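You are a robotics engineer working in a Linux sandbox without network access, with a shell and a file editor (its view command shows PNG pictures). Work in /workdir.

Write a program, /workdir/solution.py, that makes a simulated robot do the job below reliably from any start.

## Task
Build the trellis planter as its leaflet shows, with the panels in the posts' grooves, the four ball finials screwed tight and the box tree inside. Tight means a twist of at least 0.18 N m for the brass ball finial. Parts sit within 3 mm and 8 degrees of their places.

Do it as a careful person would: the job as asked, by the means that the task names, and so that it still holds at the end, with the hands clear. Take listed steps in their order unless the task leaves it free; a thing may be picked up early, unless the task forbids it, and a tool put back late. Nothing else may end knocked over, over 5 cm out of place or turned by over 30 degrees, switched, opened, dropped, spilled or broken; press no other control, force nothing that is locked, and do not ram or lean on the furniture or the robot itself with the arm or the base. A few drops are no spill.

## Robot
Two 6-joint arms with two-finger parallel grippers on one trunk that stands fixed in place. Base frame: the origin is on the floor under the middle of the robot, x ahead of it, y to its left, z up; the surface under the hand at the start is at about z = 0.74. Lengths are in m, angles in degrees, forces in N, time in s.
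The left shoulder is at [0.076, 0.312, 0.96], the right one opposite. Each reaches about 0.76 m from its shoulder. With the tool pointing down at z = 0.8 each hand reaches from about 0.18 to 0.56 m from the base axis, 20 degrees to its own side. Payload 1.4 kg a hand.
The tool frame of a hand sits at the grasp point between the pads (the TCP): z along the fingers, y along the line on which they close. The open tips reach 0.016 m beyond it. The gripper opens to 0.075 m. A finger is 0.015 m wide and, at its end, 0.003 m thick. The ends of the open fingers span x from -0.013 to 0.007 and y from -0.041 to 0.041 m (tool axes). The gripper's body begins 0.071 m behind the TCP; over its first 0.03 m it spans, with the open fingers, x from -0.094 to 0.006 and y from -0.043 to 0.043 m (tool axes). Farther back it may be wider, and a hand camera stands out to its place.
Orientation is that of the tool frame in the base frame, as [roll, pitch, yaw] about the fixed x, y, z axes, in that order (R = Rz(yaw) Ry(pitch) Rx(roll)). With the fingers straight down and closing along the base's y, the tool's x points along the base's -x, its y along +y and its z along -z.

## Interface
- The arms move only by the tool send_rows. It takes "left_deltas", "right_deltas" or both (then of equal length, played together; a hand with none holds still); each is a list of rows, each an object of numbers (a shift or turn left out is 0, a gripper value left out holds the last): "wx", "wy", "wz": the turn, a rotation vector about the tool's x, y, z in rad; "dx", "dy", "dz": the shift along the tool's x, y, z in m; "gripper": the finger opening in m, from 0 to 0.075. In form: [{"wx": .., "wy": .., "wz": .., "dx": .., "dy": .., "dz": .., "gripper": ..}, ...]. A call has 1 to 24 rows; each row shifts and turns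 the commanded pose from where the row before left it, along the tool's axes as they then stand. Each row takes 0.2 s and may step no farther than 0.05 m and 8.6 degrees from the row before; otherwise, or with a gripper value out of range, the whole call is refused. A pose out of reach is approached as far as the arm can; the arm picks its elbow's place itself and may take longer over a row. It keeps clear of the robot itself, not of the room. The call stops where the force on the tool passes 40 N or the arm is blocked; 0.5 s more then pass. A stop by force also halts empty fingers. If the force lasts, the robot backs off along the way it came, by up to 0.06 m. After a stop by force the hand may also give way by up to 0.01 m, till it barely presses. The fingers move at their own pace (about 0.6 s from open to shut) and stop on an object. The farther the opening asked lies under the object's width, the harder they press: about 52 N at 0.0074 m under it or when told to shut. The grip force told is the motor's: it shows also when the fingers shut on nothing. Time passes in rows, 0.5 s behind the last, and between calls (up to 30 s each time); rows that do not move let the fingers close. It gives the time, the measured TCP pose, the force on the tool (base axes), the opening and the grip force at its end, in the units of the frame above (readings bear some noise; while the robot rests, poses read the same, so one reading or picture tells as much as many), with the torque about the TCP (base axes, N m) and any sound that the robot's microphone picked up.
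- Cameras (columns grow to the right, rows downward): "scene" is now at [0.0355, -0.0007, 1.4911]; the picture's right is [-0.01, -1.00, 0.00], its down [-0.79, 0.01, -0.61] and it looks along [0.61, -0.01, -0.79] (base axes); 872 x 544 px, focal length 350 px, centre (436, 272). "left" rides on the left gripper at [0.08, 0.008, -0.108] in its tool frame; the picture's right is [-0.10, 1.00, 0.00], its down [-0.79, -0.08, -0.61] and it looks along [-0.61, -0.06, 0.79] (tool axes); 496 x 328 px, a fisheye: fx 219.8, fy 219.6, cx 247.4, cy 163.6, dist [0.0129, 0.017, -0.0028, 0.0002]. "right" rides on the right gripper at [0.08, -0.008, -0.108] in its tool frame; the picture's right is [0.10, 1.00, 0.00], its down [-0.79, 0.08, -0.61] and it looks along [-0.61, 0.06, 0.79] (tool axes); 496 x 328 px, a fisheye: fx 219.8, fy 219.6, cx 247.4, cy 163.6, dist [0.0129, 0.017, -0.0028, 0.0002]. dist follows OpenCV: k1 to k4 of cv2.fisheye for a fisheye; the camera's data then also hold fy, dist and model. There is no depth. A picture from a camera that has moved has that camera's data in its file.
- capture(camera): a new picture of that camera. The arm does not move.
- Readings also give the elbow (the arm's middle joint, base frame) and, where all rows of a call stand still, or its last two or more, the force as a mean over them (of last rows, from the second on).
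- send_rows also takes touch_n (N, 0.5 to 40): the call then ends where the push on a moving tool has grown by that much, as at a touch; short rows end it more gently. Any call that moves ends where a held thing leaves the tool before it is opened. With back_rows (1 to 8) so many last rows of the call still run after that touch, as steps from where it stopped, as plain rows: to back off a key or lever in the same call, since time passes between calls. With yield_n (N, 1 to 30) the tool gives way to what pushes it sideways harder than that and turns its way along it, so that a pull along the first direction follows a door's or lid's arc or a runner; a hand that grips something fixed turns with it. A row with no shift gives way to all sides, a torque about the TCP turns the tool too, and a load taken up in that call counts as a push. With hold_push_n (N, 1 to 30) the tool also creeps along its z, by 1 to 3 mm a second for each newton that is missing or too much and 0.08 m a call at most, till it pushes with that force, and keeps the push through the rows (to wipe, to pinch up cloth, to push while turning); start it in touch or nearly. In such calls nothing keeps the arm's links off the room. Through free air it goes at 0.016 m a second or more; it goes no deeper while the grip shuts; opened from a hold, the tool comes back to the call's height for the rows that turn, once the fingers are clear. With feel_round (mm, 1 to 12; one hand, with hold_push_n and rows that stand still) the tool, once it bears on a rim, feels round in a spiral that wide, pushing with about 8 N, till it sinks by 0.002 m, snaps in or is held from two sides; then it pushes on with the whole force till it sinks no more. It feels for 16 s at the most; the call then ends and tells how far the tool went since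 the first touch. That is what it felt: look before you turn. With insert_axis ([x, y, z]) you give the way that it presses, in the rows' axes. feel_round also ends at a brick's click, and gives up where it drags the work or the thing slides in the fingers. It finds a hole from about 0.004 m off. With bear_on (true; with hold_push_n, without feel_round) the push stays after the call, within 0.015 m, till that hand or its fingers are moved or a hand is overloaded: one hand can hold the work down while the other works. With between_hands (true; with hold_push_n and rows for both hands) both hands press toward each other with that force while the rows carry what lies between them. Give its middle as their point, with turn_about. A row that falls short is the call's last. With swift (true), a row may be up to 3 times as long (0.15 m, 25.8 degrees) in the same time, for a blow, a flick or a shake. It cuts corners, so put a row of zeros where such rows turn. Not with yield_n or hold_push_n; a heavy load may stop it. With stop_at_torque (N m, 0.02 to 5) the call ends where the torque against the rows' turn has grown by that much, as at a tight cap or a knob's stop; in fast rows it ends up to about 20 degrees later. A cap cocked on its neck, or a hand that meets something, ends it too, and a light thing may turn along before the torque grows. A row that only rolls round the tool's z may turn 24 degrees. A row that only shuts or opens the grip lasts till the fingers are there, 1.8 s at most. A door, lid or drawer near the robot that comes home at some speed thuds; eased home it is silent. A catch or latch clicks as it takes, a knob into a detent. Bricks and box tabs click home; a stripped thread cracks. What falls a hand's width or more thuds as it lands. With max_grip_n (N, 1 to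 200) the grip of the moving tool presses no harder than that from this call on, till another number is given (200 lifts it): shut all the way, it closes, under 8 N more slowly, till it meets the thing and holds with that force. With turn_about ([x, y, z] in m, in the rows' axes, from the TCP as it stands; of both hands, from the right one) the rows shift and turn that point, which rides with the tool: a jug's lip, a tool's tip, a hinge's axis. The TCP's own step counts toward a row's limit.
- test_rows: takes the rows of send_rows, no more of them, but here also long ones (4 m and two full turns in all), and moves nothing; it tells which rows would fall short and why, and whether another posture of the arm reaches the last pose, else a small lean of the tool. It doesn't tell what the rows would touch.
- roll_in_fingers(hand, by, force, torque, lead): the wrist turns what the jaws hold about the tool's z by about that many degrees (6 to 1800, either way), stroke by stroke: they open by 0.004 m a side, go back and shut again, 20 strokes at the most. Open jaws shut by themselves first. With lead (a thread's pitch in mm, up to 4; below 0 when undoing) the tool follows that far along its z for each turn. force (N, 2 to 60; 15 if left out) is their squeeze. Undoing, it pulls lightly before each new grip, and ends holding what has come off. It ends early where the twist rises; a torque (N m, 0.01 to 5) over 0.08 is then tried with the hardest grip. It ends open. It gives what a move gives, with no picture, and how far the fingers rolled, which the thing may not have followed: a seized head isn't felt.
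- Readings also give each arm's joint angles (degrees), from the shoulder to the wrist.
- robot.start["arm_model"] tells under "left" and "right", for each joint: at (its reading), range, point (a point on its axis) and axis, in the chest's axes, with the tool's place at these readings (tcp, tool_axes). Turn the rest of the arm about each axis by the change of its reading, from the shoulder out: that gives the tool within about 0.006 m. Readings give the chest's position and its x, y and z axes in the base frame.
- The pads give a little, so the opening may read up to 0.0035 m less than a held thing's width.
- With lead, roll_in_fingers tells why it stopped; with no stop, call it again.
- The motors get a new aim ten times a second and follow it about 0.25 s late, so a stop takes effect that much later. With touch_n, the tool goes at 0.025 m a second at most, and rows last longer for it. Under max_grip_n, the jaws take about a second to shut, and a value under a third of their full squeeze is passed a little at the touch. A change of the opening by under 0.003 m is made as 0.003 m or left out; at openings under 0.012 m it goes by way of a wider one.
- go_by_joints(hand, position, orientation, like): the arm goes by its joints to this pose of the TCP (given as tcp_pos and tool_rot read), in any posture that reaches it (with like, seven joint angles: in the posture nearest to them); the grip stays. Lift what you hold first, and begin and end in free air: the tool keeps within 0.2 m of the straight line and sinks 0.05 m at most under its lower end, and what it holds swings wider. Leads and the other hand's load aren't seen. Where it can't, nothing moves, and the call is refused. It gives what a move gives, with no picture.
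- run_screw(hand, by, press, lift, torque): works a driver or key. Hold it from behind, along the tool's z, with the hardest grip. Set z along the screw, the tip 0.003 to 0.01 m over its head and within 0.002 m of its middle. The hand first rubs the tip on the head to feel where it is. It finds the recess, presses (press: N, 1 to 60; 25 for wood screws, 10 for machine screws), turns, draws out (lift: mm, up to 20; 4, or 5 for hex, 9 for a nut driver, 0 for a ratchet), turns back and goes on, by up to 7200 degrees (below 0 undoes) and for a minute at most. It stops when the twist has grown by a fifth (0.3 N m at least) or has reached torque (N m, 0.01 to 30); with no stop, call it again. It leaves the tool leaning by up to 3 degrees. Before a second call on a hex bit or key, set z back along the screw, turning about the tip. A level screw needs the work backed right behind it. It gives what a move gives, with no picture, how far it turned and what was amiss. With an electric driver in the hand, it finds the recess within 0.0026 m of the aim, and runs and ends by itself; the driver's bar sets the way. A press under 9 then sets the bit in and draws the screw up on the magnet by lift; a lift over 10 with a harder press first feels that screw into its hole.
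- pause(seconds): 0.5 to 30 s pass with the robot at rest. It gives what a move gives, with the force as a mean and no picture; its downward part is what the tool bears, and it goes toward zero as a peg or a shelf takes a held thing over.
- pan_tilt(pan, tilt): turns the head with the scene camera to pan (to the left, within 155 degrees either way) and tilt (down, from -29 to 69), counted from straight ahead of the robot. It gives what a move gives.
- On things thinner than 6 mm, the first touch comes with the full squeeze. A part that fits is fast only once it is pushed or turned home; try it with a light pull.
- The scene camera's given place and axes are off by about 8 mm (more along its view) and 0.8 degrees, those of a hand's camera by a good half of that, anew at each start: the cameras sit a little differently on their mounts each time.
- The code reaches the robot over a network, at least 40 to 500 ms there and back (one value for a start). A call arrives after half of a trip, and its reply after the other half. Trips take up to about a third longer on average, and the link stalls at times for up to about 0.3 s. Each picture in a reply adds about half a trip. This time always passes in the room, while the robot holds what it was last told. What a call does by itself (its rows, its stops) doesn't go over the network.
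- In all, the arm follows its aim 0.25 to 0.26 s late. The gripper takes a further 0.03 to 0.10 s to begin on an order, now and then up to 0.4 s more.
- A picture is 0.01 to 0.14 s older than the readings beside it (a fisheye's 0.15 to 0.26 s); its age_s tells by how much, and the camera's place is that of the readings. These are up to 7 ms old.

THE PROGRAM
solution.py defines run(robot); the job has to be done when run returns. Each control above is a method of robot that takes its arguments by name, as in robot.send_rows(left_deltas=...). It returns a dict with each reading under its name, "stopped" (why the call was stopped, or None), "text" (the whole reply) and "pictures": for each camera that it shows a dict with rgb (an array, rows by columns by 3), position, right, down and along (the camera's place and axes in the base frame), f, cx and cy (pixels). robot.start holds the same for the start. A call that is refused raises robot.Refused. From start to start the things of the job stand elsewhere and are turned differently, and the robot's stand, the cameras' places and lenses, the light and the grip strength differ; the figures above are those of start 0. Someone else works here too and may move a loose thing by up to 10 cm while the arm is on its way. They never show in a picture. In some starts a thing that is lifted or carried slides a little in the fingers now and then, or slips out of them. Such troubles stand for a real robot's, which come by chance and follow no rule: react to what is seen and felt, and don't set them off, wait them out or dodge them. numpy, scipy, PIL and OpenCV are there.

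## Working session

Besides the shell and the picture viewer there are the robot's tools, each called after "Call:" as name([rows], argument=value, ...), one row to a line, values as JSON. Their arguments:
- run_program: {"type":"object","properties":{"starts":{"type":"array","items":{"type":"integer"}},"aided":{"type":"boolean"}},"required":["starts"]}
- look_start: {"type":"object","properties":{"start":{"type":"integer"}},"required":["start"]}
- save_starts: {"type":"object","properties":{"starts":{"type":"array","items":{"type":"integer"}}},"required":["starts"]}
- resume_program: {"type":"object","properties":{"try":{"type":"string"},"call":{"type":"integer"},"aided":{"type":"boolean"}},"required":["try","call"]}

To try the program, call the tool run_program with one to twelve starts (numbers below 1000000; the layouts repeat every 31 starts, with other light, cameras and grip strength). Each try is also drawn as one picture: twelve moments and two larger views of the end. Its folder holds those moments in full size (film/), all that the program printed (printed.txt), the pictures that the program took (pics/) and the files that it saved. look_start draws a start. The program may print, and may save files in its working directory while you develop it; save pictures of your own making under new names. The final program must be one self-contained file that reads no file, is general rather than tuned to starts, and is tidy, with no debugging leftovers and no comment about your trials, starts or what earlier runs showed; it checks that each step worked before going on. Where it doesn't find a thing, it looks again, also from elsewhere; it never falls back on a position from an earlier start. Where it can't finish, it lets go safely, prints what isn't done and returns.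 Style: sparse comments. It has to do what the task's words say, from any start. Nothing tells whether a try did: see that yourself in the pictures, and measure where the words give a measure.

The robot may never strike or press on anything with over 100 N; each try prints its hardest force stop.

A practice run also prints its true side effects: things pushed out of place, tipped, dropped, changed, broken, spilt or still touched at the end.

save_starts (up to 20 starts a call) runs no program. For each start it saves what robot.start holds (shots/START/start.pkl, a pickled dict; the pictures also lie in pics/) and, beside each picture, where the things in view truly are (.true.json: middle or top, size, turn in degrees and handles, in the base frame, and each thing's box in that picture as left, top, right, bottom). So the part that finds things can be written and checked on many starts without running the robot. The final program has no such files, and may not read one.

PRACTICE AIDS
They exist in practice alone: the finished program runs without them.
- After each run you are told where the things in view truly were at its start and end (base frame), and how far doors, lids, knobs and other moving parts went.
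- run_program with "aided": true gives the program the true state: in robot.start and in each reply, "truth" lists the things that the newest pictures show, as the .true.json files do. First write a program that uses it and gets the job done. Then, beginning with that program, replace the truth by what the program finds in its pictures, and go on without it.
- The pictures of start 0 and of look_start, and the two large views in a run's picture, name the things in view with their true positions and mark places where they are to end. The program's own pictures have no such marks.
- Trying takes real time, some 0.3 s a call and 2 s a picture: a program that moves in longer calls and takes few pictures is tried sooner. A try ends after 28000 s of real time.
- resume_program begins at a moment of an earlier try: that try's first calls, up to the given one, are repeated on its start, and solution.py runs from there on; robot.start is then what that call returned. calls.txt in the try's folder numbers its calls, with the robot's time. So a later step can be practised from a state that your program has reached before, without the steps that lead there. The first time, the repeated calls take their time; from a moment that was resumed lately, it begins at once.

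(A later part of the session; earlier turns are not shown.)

```bash
cd /workdir && cat src/c_estimate.py
```

```text
# ---------------------------------------------------------------- pictures

FAINT_EDGE, EDGE_NOISE, LEAST_EDGE = 8.0, 1.2, 8.0


class View:
    """A picture and the frame of the camera that took it."""

    def __init__(self, picture, camera):
        self.camera = camera
        self.rgb = picture['rgb'].astype(np.float32)
        self.focal = np.array([picture['f'], picture.get('fy', picture['f'])])
        self.centre = np.array([picture['cx'], picture['cy']]) - 0.5
        self.dist = picture.get('dist')
        self.maps = {}
        self.usable = np.zeros(self.rgb.shape[:2], np.uint8)
        self.usable[4:-4, 4:-4] = 1
        if self.dist is not None:
            rows, cols = np.indices(self.usable.shape)
            self.usable[np.hypot(cols - self.centre[0], rows - self.centre[1]) > 1.09 * self.focal[0]] = 0
        self.faint = np.interp(np.median(self.rgb[self.usable > 0]), (50, 100), (5.0, FAINT_EDGE))

    def bend(self, theta):
        k, t2 = self.dist, theta ** 2
        return theta * (1 + t2 * (k[0] + t2 * (k[1] + t2 * (k[2] + t2 * k[3]))))

    def lens(self, points):
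        """Pixels of points given in the camera's frame."""
        if self.dist is None:
            return points[..., :2] / np.maximum(points[..., 2:], 1e-3) * self.focal + self.centre
        r = np.maximum(np.hypot(points[..., 0], points[..., 1]), 1e-9)
        scale = self.bend(np.minimum(np.arctan2(r, points[..., 2]), 1.6)) / r
        return points[..., :2] * scale[..., None] * self.focal + self.centre

    def pixels(self, points):
        return self.lens(apply(inv(self.camera.pose), points))

    def look_up(self, image, pixels):
        height, width = image.shape[:2]
        cols = np.clip(pixels[..., 0] + 0.5, 0, width - 1).astype(int)
        rows = np.clip(pixels[..., 1] + 0.5, 0, height - 1).astype(int)
        return image[rows, cols]

    def sample(self, image, pixels):
        flat = pixels.reshape(len(pixels), -1, 2).astype(np.float32)
        values = cv2.remap(image, flat, None, cv2.INTER_CUBIC, borderMode=cv2.BORDER_REPLICATE)
        return values.reshape(pixels.shape[:-1] + image.shape[2:])

    def edge_maps(self, blur):
        """How clearly the picture has an edge, for each of eight directions of its normal."""
        if blur not in self.maps:
            smooth = cv2.GaussianBlur(self.rgb, (0, 0), 0.8)
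            gx, gy = cv2.Sobel(smooth, -1, 1, 0, scale=1 / 8), cv2.Sobel(smooth, -1, 0, 1, scale=1 / 8)
            xx, xy, yy = (gx * gx).sum(2), (gx * gy).sum(2), (gy * gy).sum(2)
            clear = self.usable / (xx + yy + self.faint ** 2) / 0.6
            layers = []
            for a in np.arange(8) * np.pi / 4:
                layer = np.maximum((xx - yy) * np.cos(a) + 2 * xy * np.sin(a) - 0.4 * (xx + yy), 0) * clear
                layer = cv2.GaussianBlur(layer.astype(np.float32), (0, 0), blur)
                layers.append(layer - 0.7 * cv2.GaussianBlur(layer, (0, 0), 3 * blur + 3))
            self.maps[blur] = np.stack(layers, -1)
        return self.maps[blur]

    def edge_scores(self, points, tangents, weights, moves, blur):
        """Mean edge evidence for the points under each of several rigid moves."""
        maps, scores = self.edge_maps(blur), []
        to_camera = (inv(self.camera.pose) @ moves).astype(np.float32)
        both = np.vstack([points, points + MM * tangents]).astype(np.float32)
        for part in np.array_split(to_camera, len(moves) * len(points) // 200000 + 1):
            uv = self.lens(both @ part[:, :3, :3].transpose(0, 2, 1) + part[:, None, :3, 3])
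            uv, along = uv[:, :len(points)], uv[:, len(points):] - uv[:, :len(points)]
            layer = np.rint(np.arctan2(along[..., 0], -along[..., 1]) * 8 / np.pi).astype(int) % 8
            cols = np.clip(uv[..., 0] + 0.5, 0, maps.shape[1] - 1).astype(int)
            rows = np.clip(uv[..., 1] + 0.5, 0, maps.shape[0] - 1).astype(int)
            scores.append(maps[rows, cols, layer] @ weights / weights.clip(0).sum())
        return np.concatenate(scores)


def camera_pose(picture):
    axes = np.column_stack([picture['right'], picture['down'], picture['along']])
    return pose_of(Rotation.from_matrix(axes).as_matrix(), picture['position'])


class Edges:
    """The edge samples of one body that a view should show."""

    def __init__(self, view, body, screens):
        self.view, self.body = view, body
        pose, eye = body.pose, view.camera.at
        rows = body.shape.edges_from(apply(inv(pose), eye))
        world, tangents = apply(pose, rows[:, :3]), rows[:, 3:6] @ pose[:3, :3].T
        uv = view.pixels(world)
        along = (view.pixels(world + 1e-4 * tangents) - uv) / 1e-4
        keep = view.look_up(view.usable, uv) > 0
        for screen in {body, *screens}:
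            to_screen = inv(screen.pose)
            keep[keep] = ~screen.shape.hides(apply(to_screen, eye), apply(to_screen, world[keep]))
        density = np.clip(np.linalg.norm(along, axis=1) * body.shape.spacing / 2.5, 0.1, 1.3)
        self.points, self.tangents, self.uv = rows[keep, :3], tangents[keep], uv[keep]
        self.normal, self.weight = unit(along[keep, ::-1] * [1, -1]), (rows[:, 6] * density)[keep]
        self.found, self.strength = self.uv.copy(), np.zeros(len(self.uv))

    def world(self):
        return apply(self.body.pose, self.points)

    def measure(self, reach):
        """Finds, across each sample, the likeliest edge of the picture."""
        if not len(self.uv):
            return self
        s = np.arange(-np.ceil(reach) - 1.5, np.ceil(reach) + 1.6, 0.5)
        tangent = self.normal[:, ::-1] * [1, -1]
        grid = (self.uv[:, None, None] + s[None, :, None, None] * self.normal[:, None, None]
                + np.array([-1.2, 0, 1.2])[None, None, :, None] * tangent[:, None, None])
        profile = self.view.sample(self.view.rgb, grid).mean(2)
        slope = np.linalg.norm(profile[:, 3:] + profile[:, 2:-1] - profile[:, 1:-2] - profile[:, :-3], axis=2) / 2
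        s = (s[1:-2] + s[2:-1]) / 2
        before, peak, after = slope[:, :-2], slope[:, 1:-1], slope[:, 2:]
        offset = s[1:-1] + 0.25 * (before - after) / np.minimum(before - 2 * peak + after, -1e-6)
        faint = np.where(self.weight > 0, self.view.faint, FAINT_EDGE)[:, None]
        strength = peak ** 2 / (peak ** 2 + faint ** 2) * ((peak >= before) & (peak > after))
        score = strength * np.sqrt(peak) * np.exp(-(offset / reach) ** 2 * 1.5) * (np.abs(offset) < reach + 0.5)
        best = np.arange(len(score)), score.argmax(1)
        self.strength = strength[best] * (score[best] > 0)
        self.found = self.uv + self.normal * np.where(self.strength > 0, offset[best], 0)[:, None]
        return self

    def misses(self):
        return ((self.found - self.view.pixels(self.world())) * self.normal).sum(1)

    def slopes(self, about):
        """How far each sample moves across its edge for a shift of the body and a turn about a point."""
        world = self.world()
        uv = self.view.pixels(world + 1e-5 * np.eye(4, 3, -1)[:, None])
        slope = ((uv[1:] - uv[0]) * self.normal).sum(2).T / 1e-5
        return np.c_[slope, np.cross(world - about, slope)]

    def extent(self):
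        return float(self.weight.clip(0).sum())

    def hits(self):
        return float((self.weight * self.strength * (np.abs(self.misses()) < 1.0)).sum())


def agreement(sets):
    """The share of the expected edges that the picture confirms."""
    return sum(edges.hits() for edges in sets) / (sum(edges.extent() for edges in sets) + 2.0)


# ---------------------------------------------------------------- estimating poses

def doubt(shifts, turns):
    """Standard deviations of a pose, from mm and degrees."""
    return np.r_[np.broadcast_to(shifts, 3) * MM, np.radians(np.broadcast_to(turns, 3))]


class Frame:
    """A pose on a parent frame. Its errors are a shift and a turn about `pivot`, in its own axes."""

    def __init__(self, parent, local, shape=None, pivot=(0.0, 0.0, 0.0)):
        self.parent, self.local, self.shape, self.pivot = parent, local, shape, shift(*pivot)

    @property
    def pose(self):
        return self.local if self.parent is None else self.parent.pose @ self.local

    @property
    def at(self):
        return self.pose[:3, 3]

    def move(self, step):
        self.local = self.local @ self.pivot @ step_pose(step) @ inv(self.pivot)

    def twists(self, about):
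        frame = self.pose @ self.pivot
        axes = frame[:3, :3]
        return np.block([[axes, np.cross(axes.T, about - frame[:3, 3]).T], [np.zeros((3, 3)), axes]])


class JointErrors(Frame):
    """The tool's frame; its errors are those of the arm's joint readings, in degrees."""

    def __init__(self, parent, arm):
        super().__init__(parent, np.zeros(6))
        self.arm = arm

    @property
    def pose(self):
        return self.arm.pose

    def move(self, step):
        self.local = self.local + step

    def twists(self, about):
        return joint_twists(self.arm.side, self.arm.joints, about) * np.pi / 180


class Estimate:
    """A Kalman filter over all uncertain frames, fed by the edges that the pictures show."""

    def __init__(self):
        self.slots, self.cov = {}, np.zeros((0, 0))
        self.random = np.random.default_rng(0)

    def forget(self, frame, spread, keep=0.0):
        """Sets how uncertain a frame is; `keep` is the share of its old error that stays."""
        if frame not in self.slots:
            self.slots[frame] = slice(len(self.cov), len(self.cov) + 6)
            self.cov = block_diag(self.cov, np.zeros((6, 6)))
        slot = self.slots[frame]
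        self.cov[slot] *= np.reshape(keep, (-1, 1))
        self.cov[:, slot] *= keep
        self.cov[slot, slot] += np.diag(np.square(spread))
        return frame

    def loosen(self, frame, spread):
        self.forget(frame, spread, 1.0)

    def twists(self, frame, about):
        result = np.zeros((6, len(self.cov)))
        while frame is not None:
            if frame in self.slots:
                result[:, self.slots[frame]] = frame.twists(about)
            frame = frame.parent
        return result

    def relative(self, body, other, about):
        return self.twists(body, about) - self.twists(other, about)

    def move(self, step):
        for frame, slot in self.slots.items():
            if step[slot].any():
                frame.move(step[slot])

    def state(self):
        return [frame.local for frame in self.slots], self.cov.copy()

    def restore(self, state):
        for frame, local in zip(self.slots, state[0]):
            frame.local = local
        self.cov = state[1].copy()

    def pin(self, view, body, pixels):
        """Takes the body's place in the picture as known to so many pixels."""
        uv = view.pixels(body.at + 1e-5 * np.eye(4, 3, -1))
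        slopes = (uv[1:] - uv[0]).T / 1e-5 @ self.relative(body, view.camera, body.at)[:3]
        shared = self.cov @ slopes.T
        self.cov = self.cov - shared @ np.linalg.solve(slopes @ shared + pixels ** 2 * np.eye(2), shared.T)

    def candidates(self, view, bodies, screens, count=3):
        """The likeliest places of the bodies, taken as one, each as a move in the world."""
        sets = [Edges(view, body, screens) for body in bodies]
        points, tangents = np.vstack([e.world() for e in sets]), np.vstack([e.tangents for e in sets])
        weights = np.concatenate([e.weight for e in sets])
        if weights.clip(0).sum() < LEAST_EDGE:
            return []
        some = self.random.permutation(len(points))[:160]
        points, tangents, weights, centre = points[some], tangents[some], weights[some], points.mean(0)
        relative = self.relative(bodies[0], view.camera, centre)
        root = np.linalg.cholesky(relative @ self.cov @ relative.T + 1e-13 * np.eye(6))
        flow = (view.pixels(points + 1e-3 * (root[:3].T[:, None] + np.cross(root[3:].T[:, None], points - centre)))
                - view.pixels(points)).reshape(6, -1) / 1e-3
        power, axes = np.linalg.eigh(flow @ flow.T / len(points))
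        size = np.sqrt(np.maximum(power, 1e-6))
        if size.max() < 0.6:
            return [np.eye(4)]

        def moves(draws):
            twists = draws @ (root @ axes).T
            result = np.tile(np.eye(4), (len(draws), 1, 1))
            result[:, :3, :3] = Rotation.from_rotvec(twists[:, 3:]).as_matrix()
            result[:, :3, 3] = centre + twists[:, :3] - result[:, :3, :3] @ centre
            return result

        def ranked(draws, blur):
            scores = view.edge_scores(points, tangents, weights, moves(draws), blur)
            return draws[np.argsort(0.001 * (draws ** 2).sum(1) - scores)]

        blur = 1.3 if np.prod(1 + 2.5 * size) < 15000 else 2.6
        total = int(np.clip(np.prod(1 + 3.2 * size / blur), 300, 25000))
        draws = ranked(self.random.normal(0, 1.4, (total, 6)) * (size > 0.3), blur)
        for stride in (blur, 0.8):
            seeds = distinct(draws, size, 2.0, 16)
            near = self.random.normal(0, 1, (80, 1, 6)) * np.minimum(0.6 * stride / size, 0.7)
            draws = ranked(np.vstack([seeds, (seeds + near).reshape(-1, 6)]), 1.3)
        return moves(distinct(draws, size, 3.0, count))

    def displace(self, view, body, move):
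        """Makes the least change of the unknowns that moves the body so against the camera."""
        wanted, total = inv(view.camera.pose) @ move @ body.pose, np.zeros(len(self.cov))
        for _ in range(2):
            goal, pose = view.camera.pose @ wanted, body.pose
            twist = np.r_[goal[:3, 3] - pose[:3, 3], Rotation.from_matrix(goal[:3, :3] @ pose[:3, :3].T).as_rotvec()]
            relative = self.relative(body, view.camera, pose[:3, 3])
            spread = relative @ self.cov @ relative.T + np.diag(doubt(0.2, 0.1) ** 2)
            step = self.cov @ relative.T @ np.linalg.solve(spread, twist)
            self.move(step)
            total += step
        return total

    def fit(self, view, bodies, screens, change):
        """Lays the bodies' edges on the picture's and tells how well they agree."""
        identity = np.eye(len(self.cov))
        for reach in (3.0, 2.0, 1.4, 1.4):
            sets = [Edges(view, body, screens).measure(reach) for body in bodies]
            for scale in (0.5 * reach, 0.3 * reach):
                information, pull = np.zeros_like(self.cov), np.zeros(len(self.cov))
                for edges in sets:
                    about, miss = edges.body.at, edges.misses()
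                    relative, slopes = self.relative(edges.body, view.camera, about), edges.slopes(about)
                    weight = edges.weight.clip(0) * edges.strength / (1 + (miss / scale) ** 2) / EDGE_NOISE ** 2
                    information += relative.T @ (slopes.T * weight) @ slopes @ relative
                    pull += relative.T @ (slopes.T @ (weight * miss))
                system = identity + self.cov @ information
                wanted = np.linalg.solve(system, self.cov @ (pull + information @ change))
                self.move(wanted - change)
                change = wanted
        cov = np.linalg.solve(system, self.cov)
        self.cov = (cov + cov.T) / 2
        return agreement(sets)

    def find(self, view, bodies, screens, least):
        """Looks for the bodies near where they are expected, and keeps what it learns if they are there."""
        before = self.state()
        best, found = 0.0, before
        for move in self.candidates(view, bodies, screens):
            share = self.fit(view, bodies, screens, self.displace(view, bodies[0], move))
            if share > best + 0.01:
                best, found = share, self.state()
            self.restore(before)
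        if best >= least:
            self.restore(found)
        return best


def distinct(draws, scale, gap, count):
    """The first draws that lie at least `gap` apart."""
    chosen, draws = [], draws[:3000]
    while len(draws) and len(chosen) < count:
        chosen.append(draws[0])
        draws = draws[np.linalg.norm((draws - draws[0]) * scale, axis=1) > gap]
    return np.array(chosen)
```

```bash
cd /workdir && cat src/d_arm.py
```

```text
# ---------------------------------------------------------------- arms

class Trouble(Exception):
    """A step could not be done."""


class OutOfReach(Trouble):
    """No way to do a step was found."""


FRICTION = np.array([0.4, 1.25, 0.95, 0.8, 0.7, 0.62])
STIFFNESS = np.array([80.0, 80, 80, 10, 10, 10])
BACKLASH = np.array([0.13, 0.08, 0.08, 0.05, 0.05, 0.1])
JOINT_DOUBT = np.array([1.0, 1.2, 1.4, 1.6, 1.4, 2.0])
JOINT_PLAY = np.array([0.08, 0.12, 0.15, 0.2, 0.15, 0.2])
ROW_KEYS = ('dx', 'dy', 'dz', 'wx', 'wy', 'wz')
FULL_OPENING = 75 * MM
THREAD_PITCH = 1 * MM
WIDTHS = {'base': 8 * MM, 'post': 24 * MM, 'panel': 6 * MM, 'rim': 27 * MM, 'finial': 26 * MM, 'tree': 54 * MM}


def read_pose(reply, side):
    rotation = Rotation.from_euler('xyz', reply[side + '_tool_rot'], degrees=True)
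    return pose_of(rotation.as_matrix(), reply[side + '_tcp_pos'])


class Arm:
    """One arm, moved in true poses: it allows for the joints' errors, friction and sag."""

    def __init__(self, robot, side, estimate):
        self.robot, self.side, self.estimate = robot, side, estimate
        self.errors = estimate.forget(JointErrors(None, self), JOINT_DOUBT)
        self.tool = estimate.forget(JointErrors(self.errors, self), JOINT_PLAY)
        mount = inv(read_pose(robot.start, side)) @ camera_pose(robot.start['pictures'][side])
        self.camera = estimate.forget(Frame(self.tool, mount), doubt((3.5, 3.5, 5.5), 0.4))
        shapes = [finger_shapes(mirror) for mirror in (1, -1)]
        self.outlines = [Frame(self.tool, np.eye(4), edges) for edges, _ in shapes]
        self.fingers = [Frame(self.tool, np.eye(4), bulk) for _, bulk in shapes]
        self.bulk = [*self.fingers, Frame(self.tool, np.eye(4), hand_shape())]
        self.housing = Frame(self.tool, mount, camera_shape())
        self.palm = Frame(self.tool, np.eye(4), pivot=(-3 * MM, 0, 7 * MM))
        self.reading = inverse(side, read_pose(robot.start, side))[0]
        self.slack, self.sag, self.friction = np.zeros(6), np.zeros(6), FRICTION.copy()
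        self.command, self.held, self.errand, self.tries, self.load = None, None, None, 0, 0.0
        self.take(robot.start)

    @property
    def joints(self):
        return self.reading + self.slack + self.errors.local + self.tool.local

    @property
    def pose(self):
        return forward(self.side, self.joints)

    @property
    def has_dropped(self):
        return self.held is not None and self.gap < WIDTHS[self.held.kind] / 3

    def solve(self, pose):
        q, margin = inverse(self.side, pose)
        return q, min(margin, joint_room(q - self.errors.local))

    def margin(self, pose):
        return self.solve(pose)[1]

    def take(self, reply, through=()):
        """Takes in a reply's readings; `through` are the readings passed on the way."""
        way = np.diff([self.reading, *through, inverse(self.side, read_pose(reply, self.side))[0]], axis=0)
        for step in way:
            self.slack = np.clip(self.slack - step, -BACKLASH, BACKLASH)
        self.reading = self.reading + way.sum(0)
        keep = np.exp(-np.abs(way).sum() / 60)
        self.tool.local = self.tool.local * keep
        self.estimate.forget(self.tool, JOINT_PLAY * np.sqrt(1 - keep ** 2), keep)
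        self.estimate.loosen(self.errors, np.full(6, 0.04 * np.sqrt(1 - keep ** 2)))
        self.gap = reply[self.side + '_finger_gap']
        for finger, mirror in zip(self.outlines + self.fingers, (1, -1, 1, -1)):
            finger.local = shift(y=mirror * self.gap / 2)

    def droop(self, q):
        """How far above these joint angles the motors must aim to hold the arm and its load there."""
        if not self.load:
            return self.sag
        centre = apply(forward(self.side, q) @ inv(self.pose), self.held.at)
        return self.sag + np.degrees(9.81 * self.load * joint_twists(self.side, q, centre)[2] / STIFFNESS)

    def drag(self, q):
        """How far friction holds each joint back; at the shoulder it grows with the reach."""
        reach = np.linalg.norm((forward(self.side, q)[:3, 3] - shoulder(self.side))[:2])
        return self.friction * [1, 0.4 + 2 * reach, 1, 1, 1, 1]

    def resync(self):
        """Sets the commanded pose, which a stop leaves unknown, to where the arm is."""
        pose = forward(self.side, self.reading + self.droop(self.joints))
        position = pose[:3, 3].round(4)
        angles = Rotation.from_matrix(pose[:3, :3]).as_euler('xyz', degrees=True).round(1)
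        self.command = forward(self.side, self.reading)
        with suppress(self.robot.Refused):
            self.take(self.robot.go_by_joints(hand=self.side, position=position.tolist(), orientation=angles.tolist()))
            self.command = pose_of(Rotation.from_euler('xyz', angles, degrees=True).as_matrix(), position)

    def send(self, aims, opening=None, through=()):
        """Plays one row for each joint aim. Returns whether all of them ran."""
        if self.command is None:
            self.resync()
        rows = []
        for aim in aims:
            goal = forward(self.side, aim)
            distance, angle = apart(self.command, goal)
            for left in range(int(max(distance / 0.048, angle / 8.3)) + 1, 0, -1):
                step = (step_between(self.command, goal) / left).round(4)
                self.command = self.command @ step_pose(step)
                rows.append(dict(zip(ROW_KEYS, step.tolist())))
        if opening is not None:
            rows[0]['gripper'] = opening
        for first in range(0, len(rows), 24):
            reply = self.robot.send_rows(**{self.side + '_deltas': rows[first:first + 24]})
            if reply['stopped'] or cut_short(reply):
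                self.take(reply)
                self.resync()
                return False
        self.take(reply, through)
        return True

    def follow(self, path, opening=None, free=True, lead=0.0):
        """Moves through true joint angles, one row each. In free air it learns from where it ends."""
        path = np.vstack([self.joints, path]) - self.errors.local - self.tool.local
        speed = np.diff(path, axis=0)
        pace = np.abs(speed).max(1, keepdims=True)
        way = np.clip(speed / (pace + 1e-6) * pace.sum() / 0.1, -1, 1)
        readings = path[1:] + way * BACKLASH - (1 - np.abs(way)) * self.slack
        aims = [q + sense * self.drag(q) + self.droop(q) + lead for q, sense in zip(readings, way)]
        done = self.send(aims + [aims[-1]] * 2 + [readings[-1] + self.droop(readings[-1])], opening, readings[:-3])
        moving = np.abs(speed[-8:].sum(0)) > 0.8
        if self.has_dropped:
            raise Trouble(f'the {self.held.kind} slipped out of the fingers')
        if free and not done:
            raise Trouble('the arm was stopped on its way')
        if free:
            error = np.clip(readings[-1] - self.reading, -1.5, 1.5) * moving
            self.friction = np.clip(self.friction + 0.08 * error * way[-1], 0.6 * FRICTION, 1.5 * FRICTION)
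            self.sag += 0.15 * error
        return done

    def line(self, *poses, speed=0.02, **options):
        """Moves along straight lines; `speed` is the longest row."""
        path, start = [], self.pose
        for goal in poses:
            distance, angle = apart(start, goal)
            path += [between(start, goal, share) for share in eased(max(distance / speed, angle / (250 * speed)))]
            start = goal
        solved = [self.solve(pose) for pose in path]
        if min(margin for _, margin in solved) < min(0.0, self.margin(self.pose)):
            raise Trouble('a pose is out of reach')
        return self.follow([q for q, _ in solved], **options)

    def settle(self, goal):
        """Moves to a pose at which the hand may touch something. Returns how far from it it stays."""
        for _ in range(3):
            if not self.line(goal, free=False) or not 2 * MM < apart(self.pose, goal)[0] < 9 * MM:
                break
        return apart(self.pose, goal)[0]

    def rise(self, height, **options):
        """Goes straight up, as far as the reach allows."""
        goals = [shift(z=z) @ self.pose for z in np.linspace(height, 0, 8)]
        self.line(next(goal for goal in goals if self.margin(goal) >= min(self.margin(self.pose), 2) - 1e-6), **options)

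    def swing(self, goal, **options):
        """Moves straight in joint space."""
        start, (end, margin) = self.joints, self.solve(goal)
        if margin < 0:
            raise Trouble('a pose is out of reach')
        distance, angle = apart(self.pose, goal)
        rows = max(distance / 0.03, angle / 6.5, np.abs(end - start).max() / 7)
        return self.follow([start + share * (end - start) for share in eased(rows)], **options)

    def haul(self, pose, lead):
        """Pulls a load along the table, aiming ahead by `lead`. Returns the lead that it should have had."""
        self.line(pose, speed=0.01, free=False, lead=lead)
        lead = np.clip(lead + 0.8 * (inverse(self.side, pose)[0] - self.joints), -7, 7)
        self.relax()
        return lead

    def relax(self):
        """Stops pressing on whatever the hand touches."""
        return self.send([self.reading + self.droop(self.joints)])

    def grip(self, opening, force=200):
        rows = {self.side + '_deltas': [{'gripper': float(opening)}]}
        self.take(self.robot.send_rows(max_grip_n=force, **rows))

    def roll(self, degrees, torque):
        """Turns what lies between the jaws clockwise. Returns how far, and whether it met that torque."""
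        reply = self.robot.roll_in_fingers(hand=self.side, by=degrees, force=20, torque=torque,
                                           lead=np.sign(degrees) * THREAD_PITCH / MM)
        self.take(reply)
        self.resync()
        return reply['fingers rolled'], 'rose to the torque' in reply['text']


def eased(rows):
    """Shares of a move, row by row, that start and end gently; `rows` is its length at full speed."""
    steps = np.r_[0.35, 0.7, np.ones(int(np.ceil(max(rows - 2.2, 0)))), 0.7, 0.35, 0.15]
    if rows < 1:
        steps = np.ones(int(4 + 3 * rows))
    return np.cumsum(steps) / steps.sum()


def cut_short(reply):
    return 'commanded pose' in reply['text'] or 'out of reach' in reply['text']
```

```bash
cd /workdir && cat src/e_survey.py src/f_cell.py
```

```text
# ---------------------------------------------------------------- finding things by colour

# Mean and spread of each colour against the table's wood: logs of red/green, blue/green and green.
TINTS = {'wood': ((0.0, 0.0, 0.0), (0.09, 0.12, 0.8)),
         'slate': ((-0.26, 0.38, -0.4), (0.09, 0.12, 0.4)),
         'green': ((-0.46, -0.08, -0.3), (0.16, 0.25, 1.0)),
         'white': ((-0.13, 0.22, 0.35), (0.1, 0.13, 0.4)),
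         'board': ((0.14, -0.06, -0.2), (0.06, 0.12, 0.6)),
         'brass': ((0.18, -1.0, -0.3), (0.22, 0.35, 0.9)),
         'clay': ((0.42, -0.15, -0.7), (0.16, 0.22, 0.8))}


def table_grid(xs, ys, step):
    xs, ys = np.arange(*xs, step), np.arange(*ys, step)
    return np.stack(np.meshgrid(xs, ys, [TABLE], indexing='ij'), -1).reshape(-1, 3)


class Overview(View):
    """A picture of the table, sorted into colours."""

    def __init__(self, picture, camera):
        super().__init__(picture, camera)
        image = cv2.GaussianBlur(self.rgb, (0, 0), 0.8) + 4
        table = self.pixels(table_grid((0.22, 0.7), (-0.45, 0.45), 0.01))
        shown = self.look_up(image, table[self.look_up(self.usable, table) > 0])
        brightness = shown.sum(1)
        wood = np.median(shown[brightness >= 0.5 * np.percentile(brightness, 75)], axis=0)
        red, green, blue = np.moveaxis(np.log(image / wood), 2, 0)
        colour = np.stack([red - green, blue - green, green], -1)
        self.tints = {name: np.exp(-0.5 * (((colour - mean) / spread) ** 2).sum(2)) * self.usable
                      for name, (mean, spread) in TINTS.items()}

    def near_edge(self):
        """The x at which the table begins in front of the robot."""
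        grid = table_grid((0.1, 0.4), (-0.1, 0.1), 0.002)
        wood = self.look_up(self.tints['wood'], self.pixels(grid))
        xs = np.unique(grid[:, 0])
        return xs[np.cumsum(wood.reshape(len(xs), -1).mean(1) - 0.3).argmin()]

    def without(self, things):
        """Fades the colours of things that are known to be there."""
        for thing in things:
            outline = cv2.convexHull(self.pixels(thing.skin).round().astype(np.int32))
            mask = cv2.dilate(cv2.fillConvexPoly(np.zeros_like(self.usable), outline, 1), np.ones((5, 5), np.uint8)) > 0
            for tint in {paint[0] for paint in thing.shape.paints}:
                self.tints[tint][mask] *= 0.25
        return self

    def places(self, bodies, attitudes, grid, count):
        """The best (score, pose) pairs for the first body, with the others fixed to it."""
        paints = [(tint, apply(inv(bodies[0].pose) @ body.pose, spots), weight)
                  for body in bodies for tint, spots, weight in body.shape.paints]
        scores = np.zeros((len(attitudes), len(grid)))
        for score, attitude in zip(scores, attitudes):
            for tint, spots, weight in paints:
                pixels = self.pixels(grid[:, None] + apply(attitude, spots))
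                score += weight * self.look_up(self.tints[tint], pixels).mean(1)
        best, found = scores.max(0) / sum(max(weight, 0) for _, _, weight in paints), []
        for _ in range(count):
            i = best.argmax()
            found.append((best[i], shift(*grid[i]) @ attitudes[scores[:, i].argmax()]))
            best[np.linalg.norm(grid - grid[i], axis=1) < 0.03] = -np.inf
        return found


# ---------------------------------------------------------------- the work cell

PARKED = {side: shift(0.25, 0.46 * sign, 0.98) @ pointing(25 * sign) for side, sign in SIGN.items()}
ON_TABLE = (doubt((1, 1, 0), (0, 0, 0.6)), 0.0), (doubt((7, 7, 0), (0, 0, 4)), 0.1)
IN_HAND = ((doubt((0.4, 0, 0.4), (0, 0.4, 0)), 0.0), (doubt((0.6, 0, 0.6), (0, 4, 0)), 0.03),
           (doubt((5, 0.5, 5), (1, 8, 1)), 0.17))
TWISTED_IN_HAND = ((doubt((6, 0.5, 6), (3, 22, 3)), 0.2),)
GRIPPED = doubt((1.2, 0.5, 1.2), (0.7, 1.3, 0.7))
SEATED = doubt((0.4, 0.4, 2), (0.2, 0.2, 2))
UNFIT, UNSEEN = 1000.0, shift(x=2.0)
MASSES = {'post': 0.025, 'panel': 0.02, 'rim': 0.08, 'finial': 0.07, 'tree': 0.21}
OPENINGS = {'post': 42 * MM, 'panel': 30 * MM, 'rim': 45 * MM, 'finial': 45 * MM, 'tree': FULL_OPENING}


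def raised(pose, height):
    return shift(z=height) @ pose


def levelled(pose, z=TABLE):
    return standing(*pose[:2, 3], z, yaw_of(pose))


def bearing(side, point):
    offset = point - shoulder(side)
    return np.degrees(np.arctan2(offset[1], offset[0]))


class Thing(Frame):
    """`sure`: its pose is known. `stray`: it may have fallen. `homes`: where it came from and was to go."""

    def __init__(self, kind, parent, local):
        super().__init__(parent, local, SHAPES[kind])
        self.kind, self.sure, self.stray, self.homes = kind, parent is not None, False, []

    @property
    def skin(self):
        return apply(self.pose, self.shape.skin)


class Cell:
    """The robot and what it knows of the things on the table."""

    def __init__(self, robot):
        self.robot, self.estimate, self.things = robot, Estimate(), []
        self.arms = {side: Arm(robot, side, self.estimate) for side in SIGN}
        self.neck = Frame(None, np.eye(4))
        self.eye = self.estimate.forget(Frame(self.neck, np.eye(4)), doubt((8, 8, 11), 0.9))
        self.base, self.rack, self.rest, self.rim, self.tree = map(self.add, ('base', 'rack', 'rest', 'rim', 'tree'))
        for k, x in enumerate(RACK_ROW):
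            self.add('post', self.rack, standing(x, 0, RACK_TOP, 90 * k - 90), doubt((0.5, 0.5, 0.2), (0.2, 0.2, 1)))
            self.add('panel', self.rack, standing(x, 130 * MM, 9.7 * MM, -90), doubt((0.5, 0.5, 0.3), (1, 0.2, 0.5)))
        self.finials = [self.add('finial') for _ in range(4)]
        self.table_edge, self.focus, self.failures = None, None, 0

    def add(self, kind, parent=None, local=UNSEEN, spread=np.zeros(6)):
        self.things.append(self.estimate.forget(Thing(kind, parent, local), spread))
        return self.things[-1]

    def group(self, root):
        return [root] + [thing for thing in self.things if thing.parent is root]

    def screens(self, arm):
        return [thing for thing in self.things if thing.sure] + arm.bulk

    def cheapest(self, options):
        """The best of (cost, choice) pairs. After a failure, chance has a say, so that it tries another way."""
        options = [option for option in options if option[0] < UNFIT]
        if not options:
            raise OutOfReach('neither hand can get at it')
        chance = self.estimate.random.normal(0, 3.0 * min(self.failures, 4), len(options))
        return options[np.argmin([cost for cost, _ in options] + chance)][1]

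    # -------- looking

    def picture(self, arm, kind=View):
        return kind(self.robot.capture(camera=arm.side)['pictures'][arm.side], arm.camera)

    def calibrate(self, arm):
        """Finds where the hand's camera really sits, from its own fingers."""
        for opening in (FULL_OPENING, 30 * MM, 50 * MM):
            arm.grip(opening)
            self.estimate.find(self.picture(arm), arm.outlines, (), 0.5)

    def track(self, arm, view, frame, bodies, cases, enough=0.93):
        """Finds bodies that ride on a frame. Each case is a spread of its moves and a toll for assuming it."""
        before, found, best = self.estimate.state(), None, 0.3 if self.failures else 0.42
        for spread, toll in cases:
            if best + toll < enough:
                self.estimate.restore(before)
                self.estimate.loosen(frame, spread)
                share = self.estimate.find(view, bodies, self.screens(arm), best + toll)
                if share >= best + toll:
                    found, best = self.estimate.state(), share - toll
        self.estimate.restore(found or before)
        if not found:
            raise Trouble(f'the {bodies[0].kind} is not where it was')

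    def in_view(self, arm, view, root):
        return sum(Edges(view, body, self.screens(arm)).extent() for body in self.group(root)) > 2 * LEAST_EDGE

    def look(self, arm, root=None, steady=False):
        """Checks on a thing that stands on the table, and on what the hand holds."""
        view = self.picture(arm)
        if root and self.in_view(arm, view, root):
            self.track(arm, view, root, self.group(root), ON_TABLE, 0.68)
        if arm.held and not (steady and arm.held.kind == 'panel'):
            self.track(arm, view, arm.palm, [arm.held], IN_HAND + (TWISTED_IN_HAND if self.failures else ()))
        return view

    # -------- moving

    def room(self, arm, pose, opening, ignore=()):
        """How far the hand, at this pose, stays from the things and the table."""
        points = np.vstack([thing.skin for thing in self.things if thing not in ignore and thing is not arm.held])
        points = points[np.linalg.norm(points - pose[:3, 3], axis=1) < 0.22]
        places = [shift(y=opening / 2), shift(y=-opening / 2), np.eye(4), arm.housing.local]
        least = 1.0
        for piece, place in zip([*arm.bulk, arm.housing], places):
            if len(points):
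                least = min(least, piece.shape.distance(apply(inv(pose @ place), points)))
            above = apply(pose @ place, piece.shape.skin)[:, 2].min() - TABLE
            least = min(least, above + (10 * MM if piece in arm.fingers else 0))
        return least

    def strain(self, arm, poses, opening=None, ignore=()):
        """A cost for tool poses that are near the limits of reach or close to other things."""
        margin = min(arm.margin(pose) for pose in poses)
        if margin < 2:
            return UNFIT
        cost = max(16 - margin, 0) ** 2 / 8
        if opening is not None:
            room = min(self.room(arm, pose, opening, ignore) for pose in poses) / MM
            cost += UNFIT if room < 1 else max(14 - room, 0) ** 2 / 6
        return cost

    def lowest(self, arm, pose):
        """The lowest point of the hand and its load at a tool pose."""
        pieces = [piece for piece in (*arm.bulk, arm.housing, arm.held) if piece]
        return min(apply(pose @ inv(arm.pose) @ piece.pose, piece.shape.skin)[:, 2].min() for piece in pieces)

    def overhead(self, arm, pose, floor):
        """A pose near this one, well within reach, at which the hand and its load stay above `floor`."""
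        inward, shifts = unit((shoulder(arm.side) - pose[:3, 3]) * [1, 1, 0]), np.arange(-16, 41) * 5 * MM
        easy = shift(*pose[:3, 3]) @ pointing(bearing(arm.side, pose[:3, 3]), 15)
        for share in (0.0, 0.2, 0.4, 0.7, 1.0):
            high = between(pose, easy, share)
            high = raised(high, max(floor - self.lowest(arm, high), 0))
            margins = np.array([arm.margin(shift(*inward * by) @ high) for by in shifts])
            if margins.max() > 4:
                break
        cost = np.abs(shifts) / MM + 6 * np.maximum(12 - margins, 0) + 100 * np.maximum(4 - margins, 0)
        return shift(*inward * shifts[cost.argmin()]) @ high

    def draw_out(self, arm):
        """Lifts the hand and its load straight out of the planter."""
        height = TABLE + STUD_TOP + 10 * MM - self.lowest(arm, arm.pose)
        if height > 5 * MM and np.abs(apply(inv(self.base.pose), arm.pose[:3, 3])[:2]).max() < 0.08:
            arm.rise(height, free=False)

    def fly(self, arm, goal, opening=None):
        """Rises over whatever stands on the way and moves to a place above the goal."""
        self.draw_out(arm)
        way = np.linspace(arm.pose[:2, 3], goal[:2, 3], 12)
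        points = np.vstack([thing.skin for thing in self.things if thing is not arm.held])
        near = np.linalg.norm(points[:, None, :2] - way, axis=2).min(1) < 0.1
        floor = points[near, 2].max(initial=TABLE + 0.135) + 0.025
        high, goal = self.overhead(arm, arm.pose, floor), self.overhead(arm, goal, floor)
        if apart(high, arm.pose)[0] > 8 * MM:
            arm.line(high)
        middle = forward(arm.side, (arm.joints + arm.solve(goal)[0]) / 2)
        if self.lowest(arm, middle) < floor - 0.02:
            arm.swing(self.overhead(arm, middle, floor))
        arm.swing(goal, opening=opening)

    def park(self, arm):
        goal = PARKED[arm.side]
        if arm.held:
            yaw = 10 * SIGN[arm.side] - heading(arm.pose)
            goal = standing(0.4, 0.42 * SIGN[arm.side], 0.98, yaw) @ pose_of(arm.pose[:3, :3], 0)
        if apart(arm.pose, goal)[0] > 0.05:
            self.fly(arm, goal)

    def clear_way(self, arm=None):
        for other in self.arms.values():
            if other is not arm:
                self.park(other)

    # -------- handling

    def reach_for(self, arm, thing, hold, opening, away=0.03 * UP):
        """Brings the open fingers round a thing; `hold` is the tool's pose in its frame."""
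        root = thing.parent or thing
        self.clear_way(arm)
        self.fly(arm, shift(*2 * away) @ thing.pose @ hold, opening)
        self.look(arm, root)
        for share in (1.0, 0.6):
            arm.line(shift(*share * away) @ thing.pose @ hold)
            self.look(arm, root)
        if arm.settle(thing.pose @ hold) > 5.5 * MM:
            raise Trouble(f'the fingers do not get round the {thing.kind}')

    def attach(self, arm, part, local):
        part.homes, part.pivot = [Frame(part.parent, part.local)], np.eye(4)
        part.parent, part.local, arm.held, arm.palm.local = arm.palm, local, part, np.eye(4)
        self.estimate.forget(part, np.zeros(6))
        self.estimate.forget(arm.palm, GRIPPED)

    def take(self, arm, part, hold, errand, grasp=None):
        """Picks a part up for an errand. Where it must be met at a slant, as `grasp`, it settles into `hold` once free."""
        meet, self.focus = hold if grasp is None else grasp, part
        away = -0.06 * (part.pose @ meet)[:3, 2] if part.kind == 'tree' else 0.03 * UP
        self.reach_for(arm, part, meet, OPENINGS[part.kind], away)
        x, _, z = step_between(arm.pose, part.pose @ meet)[:3]
        arm.grip(0, 200 if grasp is None else 6)
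        if not -5 * MM < arm.gap - WIDTHS[part.kind] < 9 * MM:
            raise Trouble(f'the fingers missed the {part.kind}')
        self.attach(arm, part, shift(x, 0, z) @ inv(hold))
        arm.load, arm.errand, arm.tries = MASSES[part.kind], errand, 0
        arm.line(raised(arm.pose, 0.024), speed=0.01)
        if grasp is not None:
            arm.grip(0)
        self.look(arm)

    def detach(self, arm, target, local, spread):
        part, arm.held, arm.load, arm.errand = arm.held, None, 0.0, None
        part.parent, part.local = target, local
        self.estimate.forget(part, spread)

    def let_go(self, arm, target, seat, spread=SEATED, opening=0.0):
        """Opens the fingers and draws them clear of a tree's crown."""
        kind = arm.held.kind
        self.detach(arm, target, seat, spread)
        arm.relax()
        arm.grip(np.clip(arm.gap + 0.016, opening, FULL_OPENING))
        if kind == 'tree':
            arm.line(arm.pose @ shift(z=-0.06))
```

```bash
cd /workdir && cat src/g_search.py
```

```text
# ---------------------------------------------------------------- finding parts, also fallen ones

HEAD_POSES = ((0, 62), (12, 55), (-12, 55))
SEARCH_AREA, FARTHEST_MOVE = ((0.2, 0.76), (-0.58, 0.58)), 0.16
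ANYWHERE = doubt((100, 100, 0.3), (0.1, 0.1, 3.5))
RESTING, LEANING = doubt((4, 4, 2), (2, 2, 7)), doubt((6, 6, 8), (14, 14, 8))
UPRIGHT = doubt((2, 2, 0.5), (0.3, 0.3, 3))
CENTRES = {'post': POST_LENGTH / 2, 'panel': PANEL_HEIGHT / 2, 'rim': 5 * MM, 'finial': BALL_HEIGHT, 'tree': 60 * MM}
GRIP_HEIGHTS = {'post': (18 * MM, 43 * MM, 68 * MM), 'finial': (BALL_HEIGHT,), 'tree': (CROWN_HEIGHT,)}
LYING = {'post': shift(z=12 * MM) @ turn('y', 90) @ shift(z=-CENTRES['post']),
         'panel': shift(z=3 * MM) @ turn('x', 90) @ shift(z=-CENTRES['panel']),
         'finial': shift(z=13.5 * MM) @ turn('y', 77) @ shift(z=-CENTRES['finial']),
         'tree': shift(z=36 * MM) @ turn('y', 82) @ shift(z=-CENTRES['tree'])}
END_FOR_END = {'post': standing(0, 0, POST_LENGTH, 90) @ turn('x', 180),
               'panel': shift(z=PANEL_HEIGHT) @ turn('x', 180), 'rim': shift(z=10 * MM) @ turn('x', 180)}


def attitudes(kind):
    """The ways in which a part can rest on a flat top."""
    upright = {'post': 90, 'panel': 0, 'rim': 90}.get(kind, 1)
    lying = {'post': 180, 'panel': 180, 'rim': 0}.get(kind, 360)
    return ([turn('z', yaw) for yaw in range(0, upright, 15)]
            + [turn('z', yaw) @ LYING[kind] for yaw in range(0, lying, 15)])


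def centre_of(part, pose=None):
    return apply(part.pose if pose is None else pose, CENTRES[part.kind] * UP)


def in_place(offset):
    return np.hypot(*offset[:2]) < 2.7 * MM and abs(offset[2]) < 4 * MM


def fallen(part):
    return tilt_of(part.pose) > (55 if part.kind in ('panel', 'rim') else 30)


class Searcher(Cell):

    def overview(self, pan, tilt):
        self.clear_way()
        self.robot.pan_tilt(pan=pan, tilt=tilt)
        picture = self.robot.capture(camera='scene')['pictures']['scene']
        self.neck.local = camera_pose(picture)
        return Overview(picture, self.eye)

    def put(self, view, root, pose, spread):
        root.local, root.pivot = pose, np.eye(4)
        self.estimate.forget(root, spread)
        self.estimate.pin(view, root, 2.0)

    def locate(self, view, root):
        """Searches the table for a thing by its colours, and confirms it by its edges."""
        span = {'rack': 360, 'tree': 2}.get(root.kind, 90)
        ways = [standing(0, 0, REST_TOP * (root is self.rim), yaw_of(root.pose) + yaw) for yaw in range(-span // 2, span // 2, 6)]
        group, before, grid = self.group(root), self.estimate.state(), table_grid(*SEARCH_AREA, 0.008)
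        if root.sure:
            grid = grid[np.linalg.norm(grid - root.at, axis=1) < FARTHEST_MOVE]
        best, found = 0.5, None
        for score, pose in view.places(group, ways, grid, 4):
            self.put(view, root, pose, ANYWHERE)
            share = self.estimate.find(view, group, self.things, best) if score > 0.25 and best < 0.8 else 0.0
            if share > best:
                best, found = share, self.estimate.state()
            self.estimate.restore(before)
        self.estimate.restore(found or before)
        return found is not None

    def locate_balls(self, view, balls):
        """Shares the brass balls that a picture shows out among the finials. Returns those that got one."""
        others = [thing for thing in self.things if thing not in balls]
        places = view.places(balls[:1], [np.eye(4)], table_grid(*SEARCH_AREA, 0.003), 12)
        places = [pose for score, pose in places if score > 0.35 and not any(
            thing.shape.hides(apply(inv(thing.pose), self.eye.at), apply(inv(thing.pose) @ pose, [BALL_HEIGHT * UP]))
            for thing in others)][:len(balls)]
        gaps = [[np.linalg.norm(ball.at - pose[:3, 3]) for pose in places] for ball in balls]
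        pairs = [(i, j) for i, j in zip(*linear_sum_assignment(np.sqrt(gaps))) if gaps[i][j] < FARTHEST_MOVE or not balls[i].sure]
        for i, j in pairs:
            self.put(view, balls[i], places[j], doubt((100, 100, 0.2), 0))
        return [balls[i] for i, _ in pairs]

    def survey(self):
        """Finds whatever stands loose on the table, looking again from other sides if need be."""
        roots = [self.base] + [self.rack] * (len(self.group(self.rack)) > 1)
        missing = roots + [thing for thing in (self.rim, self.tree) if not thing.parent and not thing.stray]
        balls = [finial for finial in self.finials if not finial.parent]
        for pan, tilt in HEAD_POSES:
            view = self.overview(pan, tilt)
            found = [thing for thing in missing if self.locate(view, thing)]
            missing = [thing for thing in missing if thing not in found]
            seen = self.locate_balls(view, balls) if balls else []
            balls = balls if len(seen) < len(balls) else []
            for thing in found + seen:
                thing.sure = True
            if not missing and not balls:
                break
        for thing in self.things:
            thing.sure &= bool(thing.parent) or not thing.stray
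        if self.table_edge is None:
            self.table_edge = view.near_edge()
        if self.rim.sure and not self.rim.parent and not self.rest.sure:
            self.rest.local, self.rest.sure = levelled(self.rim.pose), True
        for root in roots:
            if not root.sure:
                raise Trouble(f'the {root.kind} is not to be found')

    def on_ground(self, grid):
        """Puts points down on the table, or on the flat things that cover it there."""
        grid = np.atleast_2d(grid) * [1, 1, 0] + TABLE * UP
        for thing, top in ((self.rack, RACK_TOP), (self.rest, REST_TOP), (self.rack, SLAB_TOP), (self.base, SLAB_TOP)):
            points = apply(inv(thing.pose), grid) * [1, 1, 0] + (top - 3 * MM) * UP
            grid[thing.shape.hides(100 * UP, points), 2] = TABLE + top
        return grid

    def others(self, part):
        return [thing for thing in self.things if thing.sure and thing is not part]

    def peer(self, part, spot, swing):
        """Takes a close picture of a spot, with the hand turned aside by about `swing`."""
        height, options = part.shape.skin[:, 2].max() + 0.04, []
        for arm, aside, lift, back, lean in itertools.product(self.arms.values(), (0, -40, 40), (0, 0.05, 0.1), (0, 0.07), (0, 20)):
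            pose = standing(*spot + (height + lift) * UP, bearing(arm.side, spot) + aside) @ shift(x=-back) @ pointing(0, lean)
            cost = 150 * lift + 200 * back + abs(aside - swing) / 3 - lean / 5
            options.append((cost + self.strain(arm, [pose], FULL_OPENING, [part]), (arm, pose)))
        arm, pose = self.cheapest(options)
        self.clear_way(arm)
        self.fly(arm, pose, FULL_OPENING)
        arm.line(pose)
        view = self.picture(arm, Overview)
        for root in (self.base, self.rack):
            if self.in_view(arm, view, root):
                self.estimate.loosen(root, ON_TABLE[0][0])
                self.estimate.find(view, self.group(root), self.screens(arm), 0.5)
        return arm, view

    def lay(self, part, pose, spread):
        part.local, part.pivot = pose, inv(pose) @ shift(*centre_of(part, pose))
        self.estimate.forget(part, spread)

    def suppose(self, arm, view, part, pose, spread, tally=(0.0, 0.0)):
        """Fits a part to the picture from a guess, changing nothing. Returns (edges confirmed, expected) and the pose."""
        before = self.estimate.state()
        self.lay(part, pose, spread)
        self.estimate.find(view, [part], self.screens(arm), 0.0)
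        edges, pose = Edges(view, part, self.screens(arm)).measure(1.4), part.pose
        self.estimate.restore(before)
        return np.add(tally, (edges.hits(), edges.extent() + 2)), pose

    def inspect(self, part, spot):
        """Looks at a spot from three sides. Returns whether the part is there."""
        def ranked(guesses):
            return sorted(guesses, key=lambda guess: guess[0] @ (-1, 0.35))

        arm, view = self.peer(part, spot, 0)
        grid = self.on_ground(table_grid(*(spot[:2, None] + [-0.08, 0.08]), 0.004))
        view.without(self.others(part))
        places = [view.places([part], [attitude], grid, 1)[0] for attitude in attitudes(part.kind)]
        least = max(0.3, 0.6 * max(score for score, _ in places))
        guesses = ranked(self.suppose(arm, view, part, pose, RESTING) for score, pose in places if score > least)[:4]
        guesses += [self.suppose(arm, view, part, pose, LEANING) for _, pose in guesses]
        guesses += [self.suppose(arm, view, part, home.pose, UPRIGHT) for home in part.homes
                    if np.linalg.norm(home.at - spot) < 0.12]
        guesses = ranked(guesses)[:5]
        if not guesses or np.divide(*guesses[0][0]) < 0.4:
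            return False
        if part.kind == 'post':
            guesses = [self.suppose(arm, view, part, guesses[0][1] @ turn('z', 90 * k), UPRIGHT) for k in range(4)]
        for swing in (40, -40):
            arm, view = self.peer(part, self.on_ground(centre_of(part, guesses[0][1]))[0], swing)
            guesses = ranked(self.suppose(arm, view, part, pose, doubt(3, 3), tally) for tally, pose in guesses)
        tally, pose = guesses[0]
        if np.divide(*tally) < 0.42:
            return False
        self.lay(part, pose, doubt(3, 3))
        self.estimate.find(view, [part], self.screens(arm), 0.0)
        self.interpret(part)
        return True

    def interpret(self, part):
        """Decides whether a part that was found again sits in one of its homes, stands or lies."""
        pose, part.sure = part.pose, True
        if part.kind in END_FOR_END and pose[2, 2] < -0.1:
            pose = pose @ END_FOR_END[part.kind]
        self.lay(part, pose, doubt(2, 2))
        if tilt_of(pose) > 7:
            return
        for home in part.homes:
            if home.parent and in_place(centre_of(part) - centre_of(part, home.pose)):
                part.parent, part.local, part.pivot = home.parent, home.local, np.eye(4)
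                self.estimate.forget(part, SEATED)
                return
        foot = self.on_ground(centre_of(part))[0]
        if abs(foot[2] - pose[2, 3]) < 6 * MM:
            self.lay(part, standing(*foot, yaw_of(pose)), UPRIGHT)

    def seek(self, part):
        """Finds a part that is not where it should be: where its colour shows, else where it was, else anywhere."""
        view = self.overview(*HEAD_POSES[self.failures % len(HEAD_POSES)]).without(self.others(part))
        places = view.places([part], attitudes(part.kind), self.on_ground(table_grid(*SEARCH_AREA, 0.006)), 6)
        places.sort(key=lambda place: min(np.linalg.norm(place[1][:3, 3] - part.at), 0.5) - place[0])
        spots = [centre_of(part, pose) for score, pose in places if score > 0.45][:3]
        spots += [part.at] + [home.at for home in part.homes]
        spots += sorted(table_grid((0.28, 0.65), (-0.42, 0.43), 0.14), key=lambda spot: np.linalg.norm(spot - part.at))[:6]
        for spot in self.on_ground(spots):
            with suppress(OutOfReach):
                if self.inspect(part, spot):
                    return
        raise Trouble(f'the {part.kind} is not to be found')

    # -------- standing parts up

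    def free_spots(self, part):
        grid = table_grid((0.3, 0.56), (-0.36, 0.37), 0.04)
        points = np.vstack([thing.skin for thing in self.things if thing is not part])
        room = np.linalg.norm(grid[:, None, :2] - points[:, :2], axis=2).min(1) - np.abs(part.shape.skin[:, :2]).max()
        return distinct(grid[np.argsort(-room)][:max((room > 0.05).sum(), 4)], 1.0, 0.07, 10)

    def landings(self, arm, part, hold, spots):
        """Costs and poses for setting a part down: upright, or else lying handier for the next try."""
        ways = [np.eye(4)] + [END_FOR_END['post']] * (part.kind == 'post')
        ways += [LYING[part.kind] @ turn('z', 90 * k) for k in range(4) if part.kind in GRIP_HEIGHTS]
        ways = [way for way in ways if (way @ hold)[2, 2] < -0.5 and abs((way @ hold)[2, 1]) < 0.3]
        for way, spot, yaw in itertools.product(ways, spots, range(0, 360, 20)):
            pose = standing(*spot, yaw) @ way
            if arm.margin(pose @ hold) > 4:
                cost = self.strain(arm, [pose @ hold], OPENINGS[part.kind], [part]) + self.strain(arm, [raised(pose @ hold, 0.06)])
                if abs(way[2, 2]) < 0.5 and cost < UNFIT:
                    again = shift(*apply(pose, GRIP_HEIGHTS[part.kind][-1] * UP)) @ pointing(yaw + 180, 42)
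                    cost += 100 + max(20 - arm.margin(again), 0)
                yield cost, pose

    def set_down(self, arm):
        part = arm.held
        self.look(arm)
        pose = self.cheapest(self.landings(arm, part, inv(arm.palm.local @ part.local), self.free_spots(part)))
        self.fly(arm, pose @ inv(arm.palm.local @ part.local))
        for height in (0.04, 0.012):
            arm.line(raised(pose, height) @ inv(arm.palm.local @ part.local))
            self.look(arm)
        arm.line(raised(pose, -3 * MM) @ inv(arm.palm.local @ part.local), free=False, speed=0.01)
        part.sure, part.stray, part.homes = False, True, []
        self.let_go(arm, None, pose, doubt(3, 3))
        arm.rise(0.05)

    def stand_up(self, part):
        """Takes a lying part at such a slant that the wrist can turn it upright."""
        if part.kind not in GRIP_HEIGHTS:
            raise Trouble(f'the {part.kind} lies flat, too wide for the fingers')
        spots, options = self.free_spots(part), []
        level = max((turn('z', 90 * k) @ turn('y', -tilt_of(part.pose)) for k in range(4)), key=lambda T: (part.pose @ T)[2, 2])
        skews = (0,) if part.kind == 'post' else (0, -20, 20, -45, 45, -65, 65)
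        for arm, height, half, skew, lean in itertools.product(
                self.arms.values(), GRIP_HEIGHTS[part.kind], (0, 180), skews, (-35, -28, 0, 20, 35, 42, 50)):
            hold = shift(z=height) @ level @ pointing(half + skew, lean) @ shift(3 * MM, 0, -6 * MM)
            cost = self.strain(arm, [raised(part.pose @ hold, h) for h in (0, 0.03, 0.06)], OPENINGS[part.kind], [part])
            options.append((cost + abs(skew) / 2, arm, hold))
        options = [(cost + min((toll for toll, _ in self.landings(arm, part, hold, spots)), default=UNFIT), (arm, hold))
                   for cost, arm, hold in options if cost < UNFIT]
        arm, hold = self.cheapest(options)
        self.take(arm, part, hold, partial(self.set_down, arm))
```

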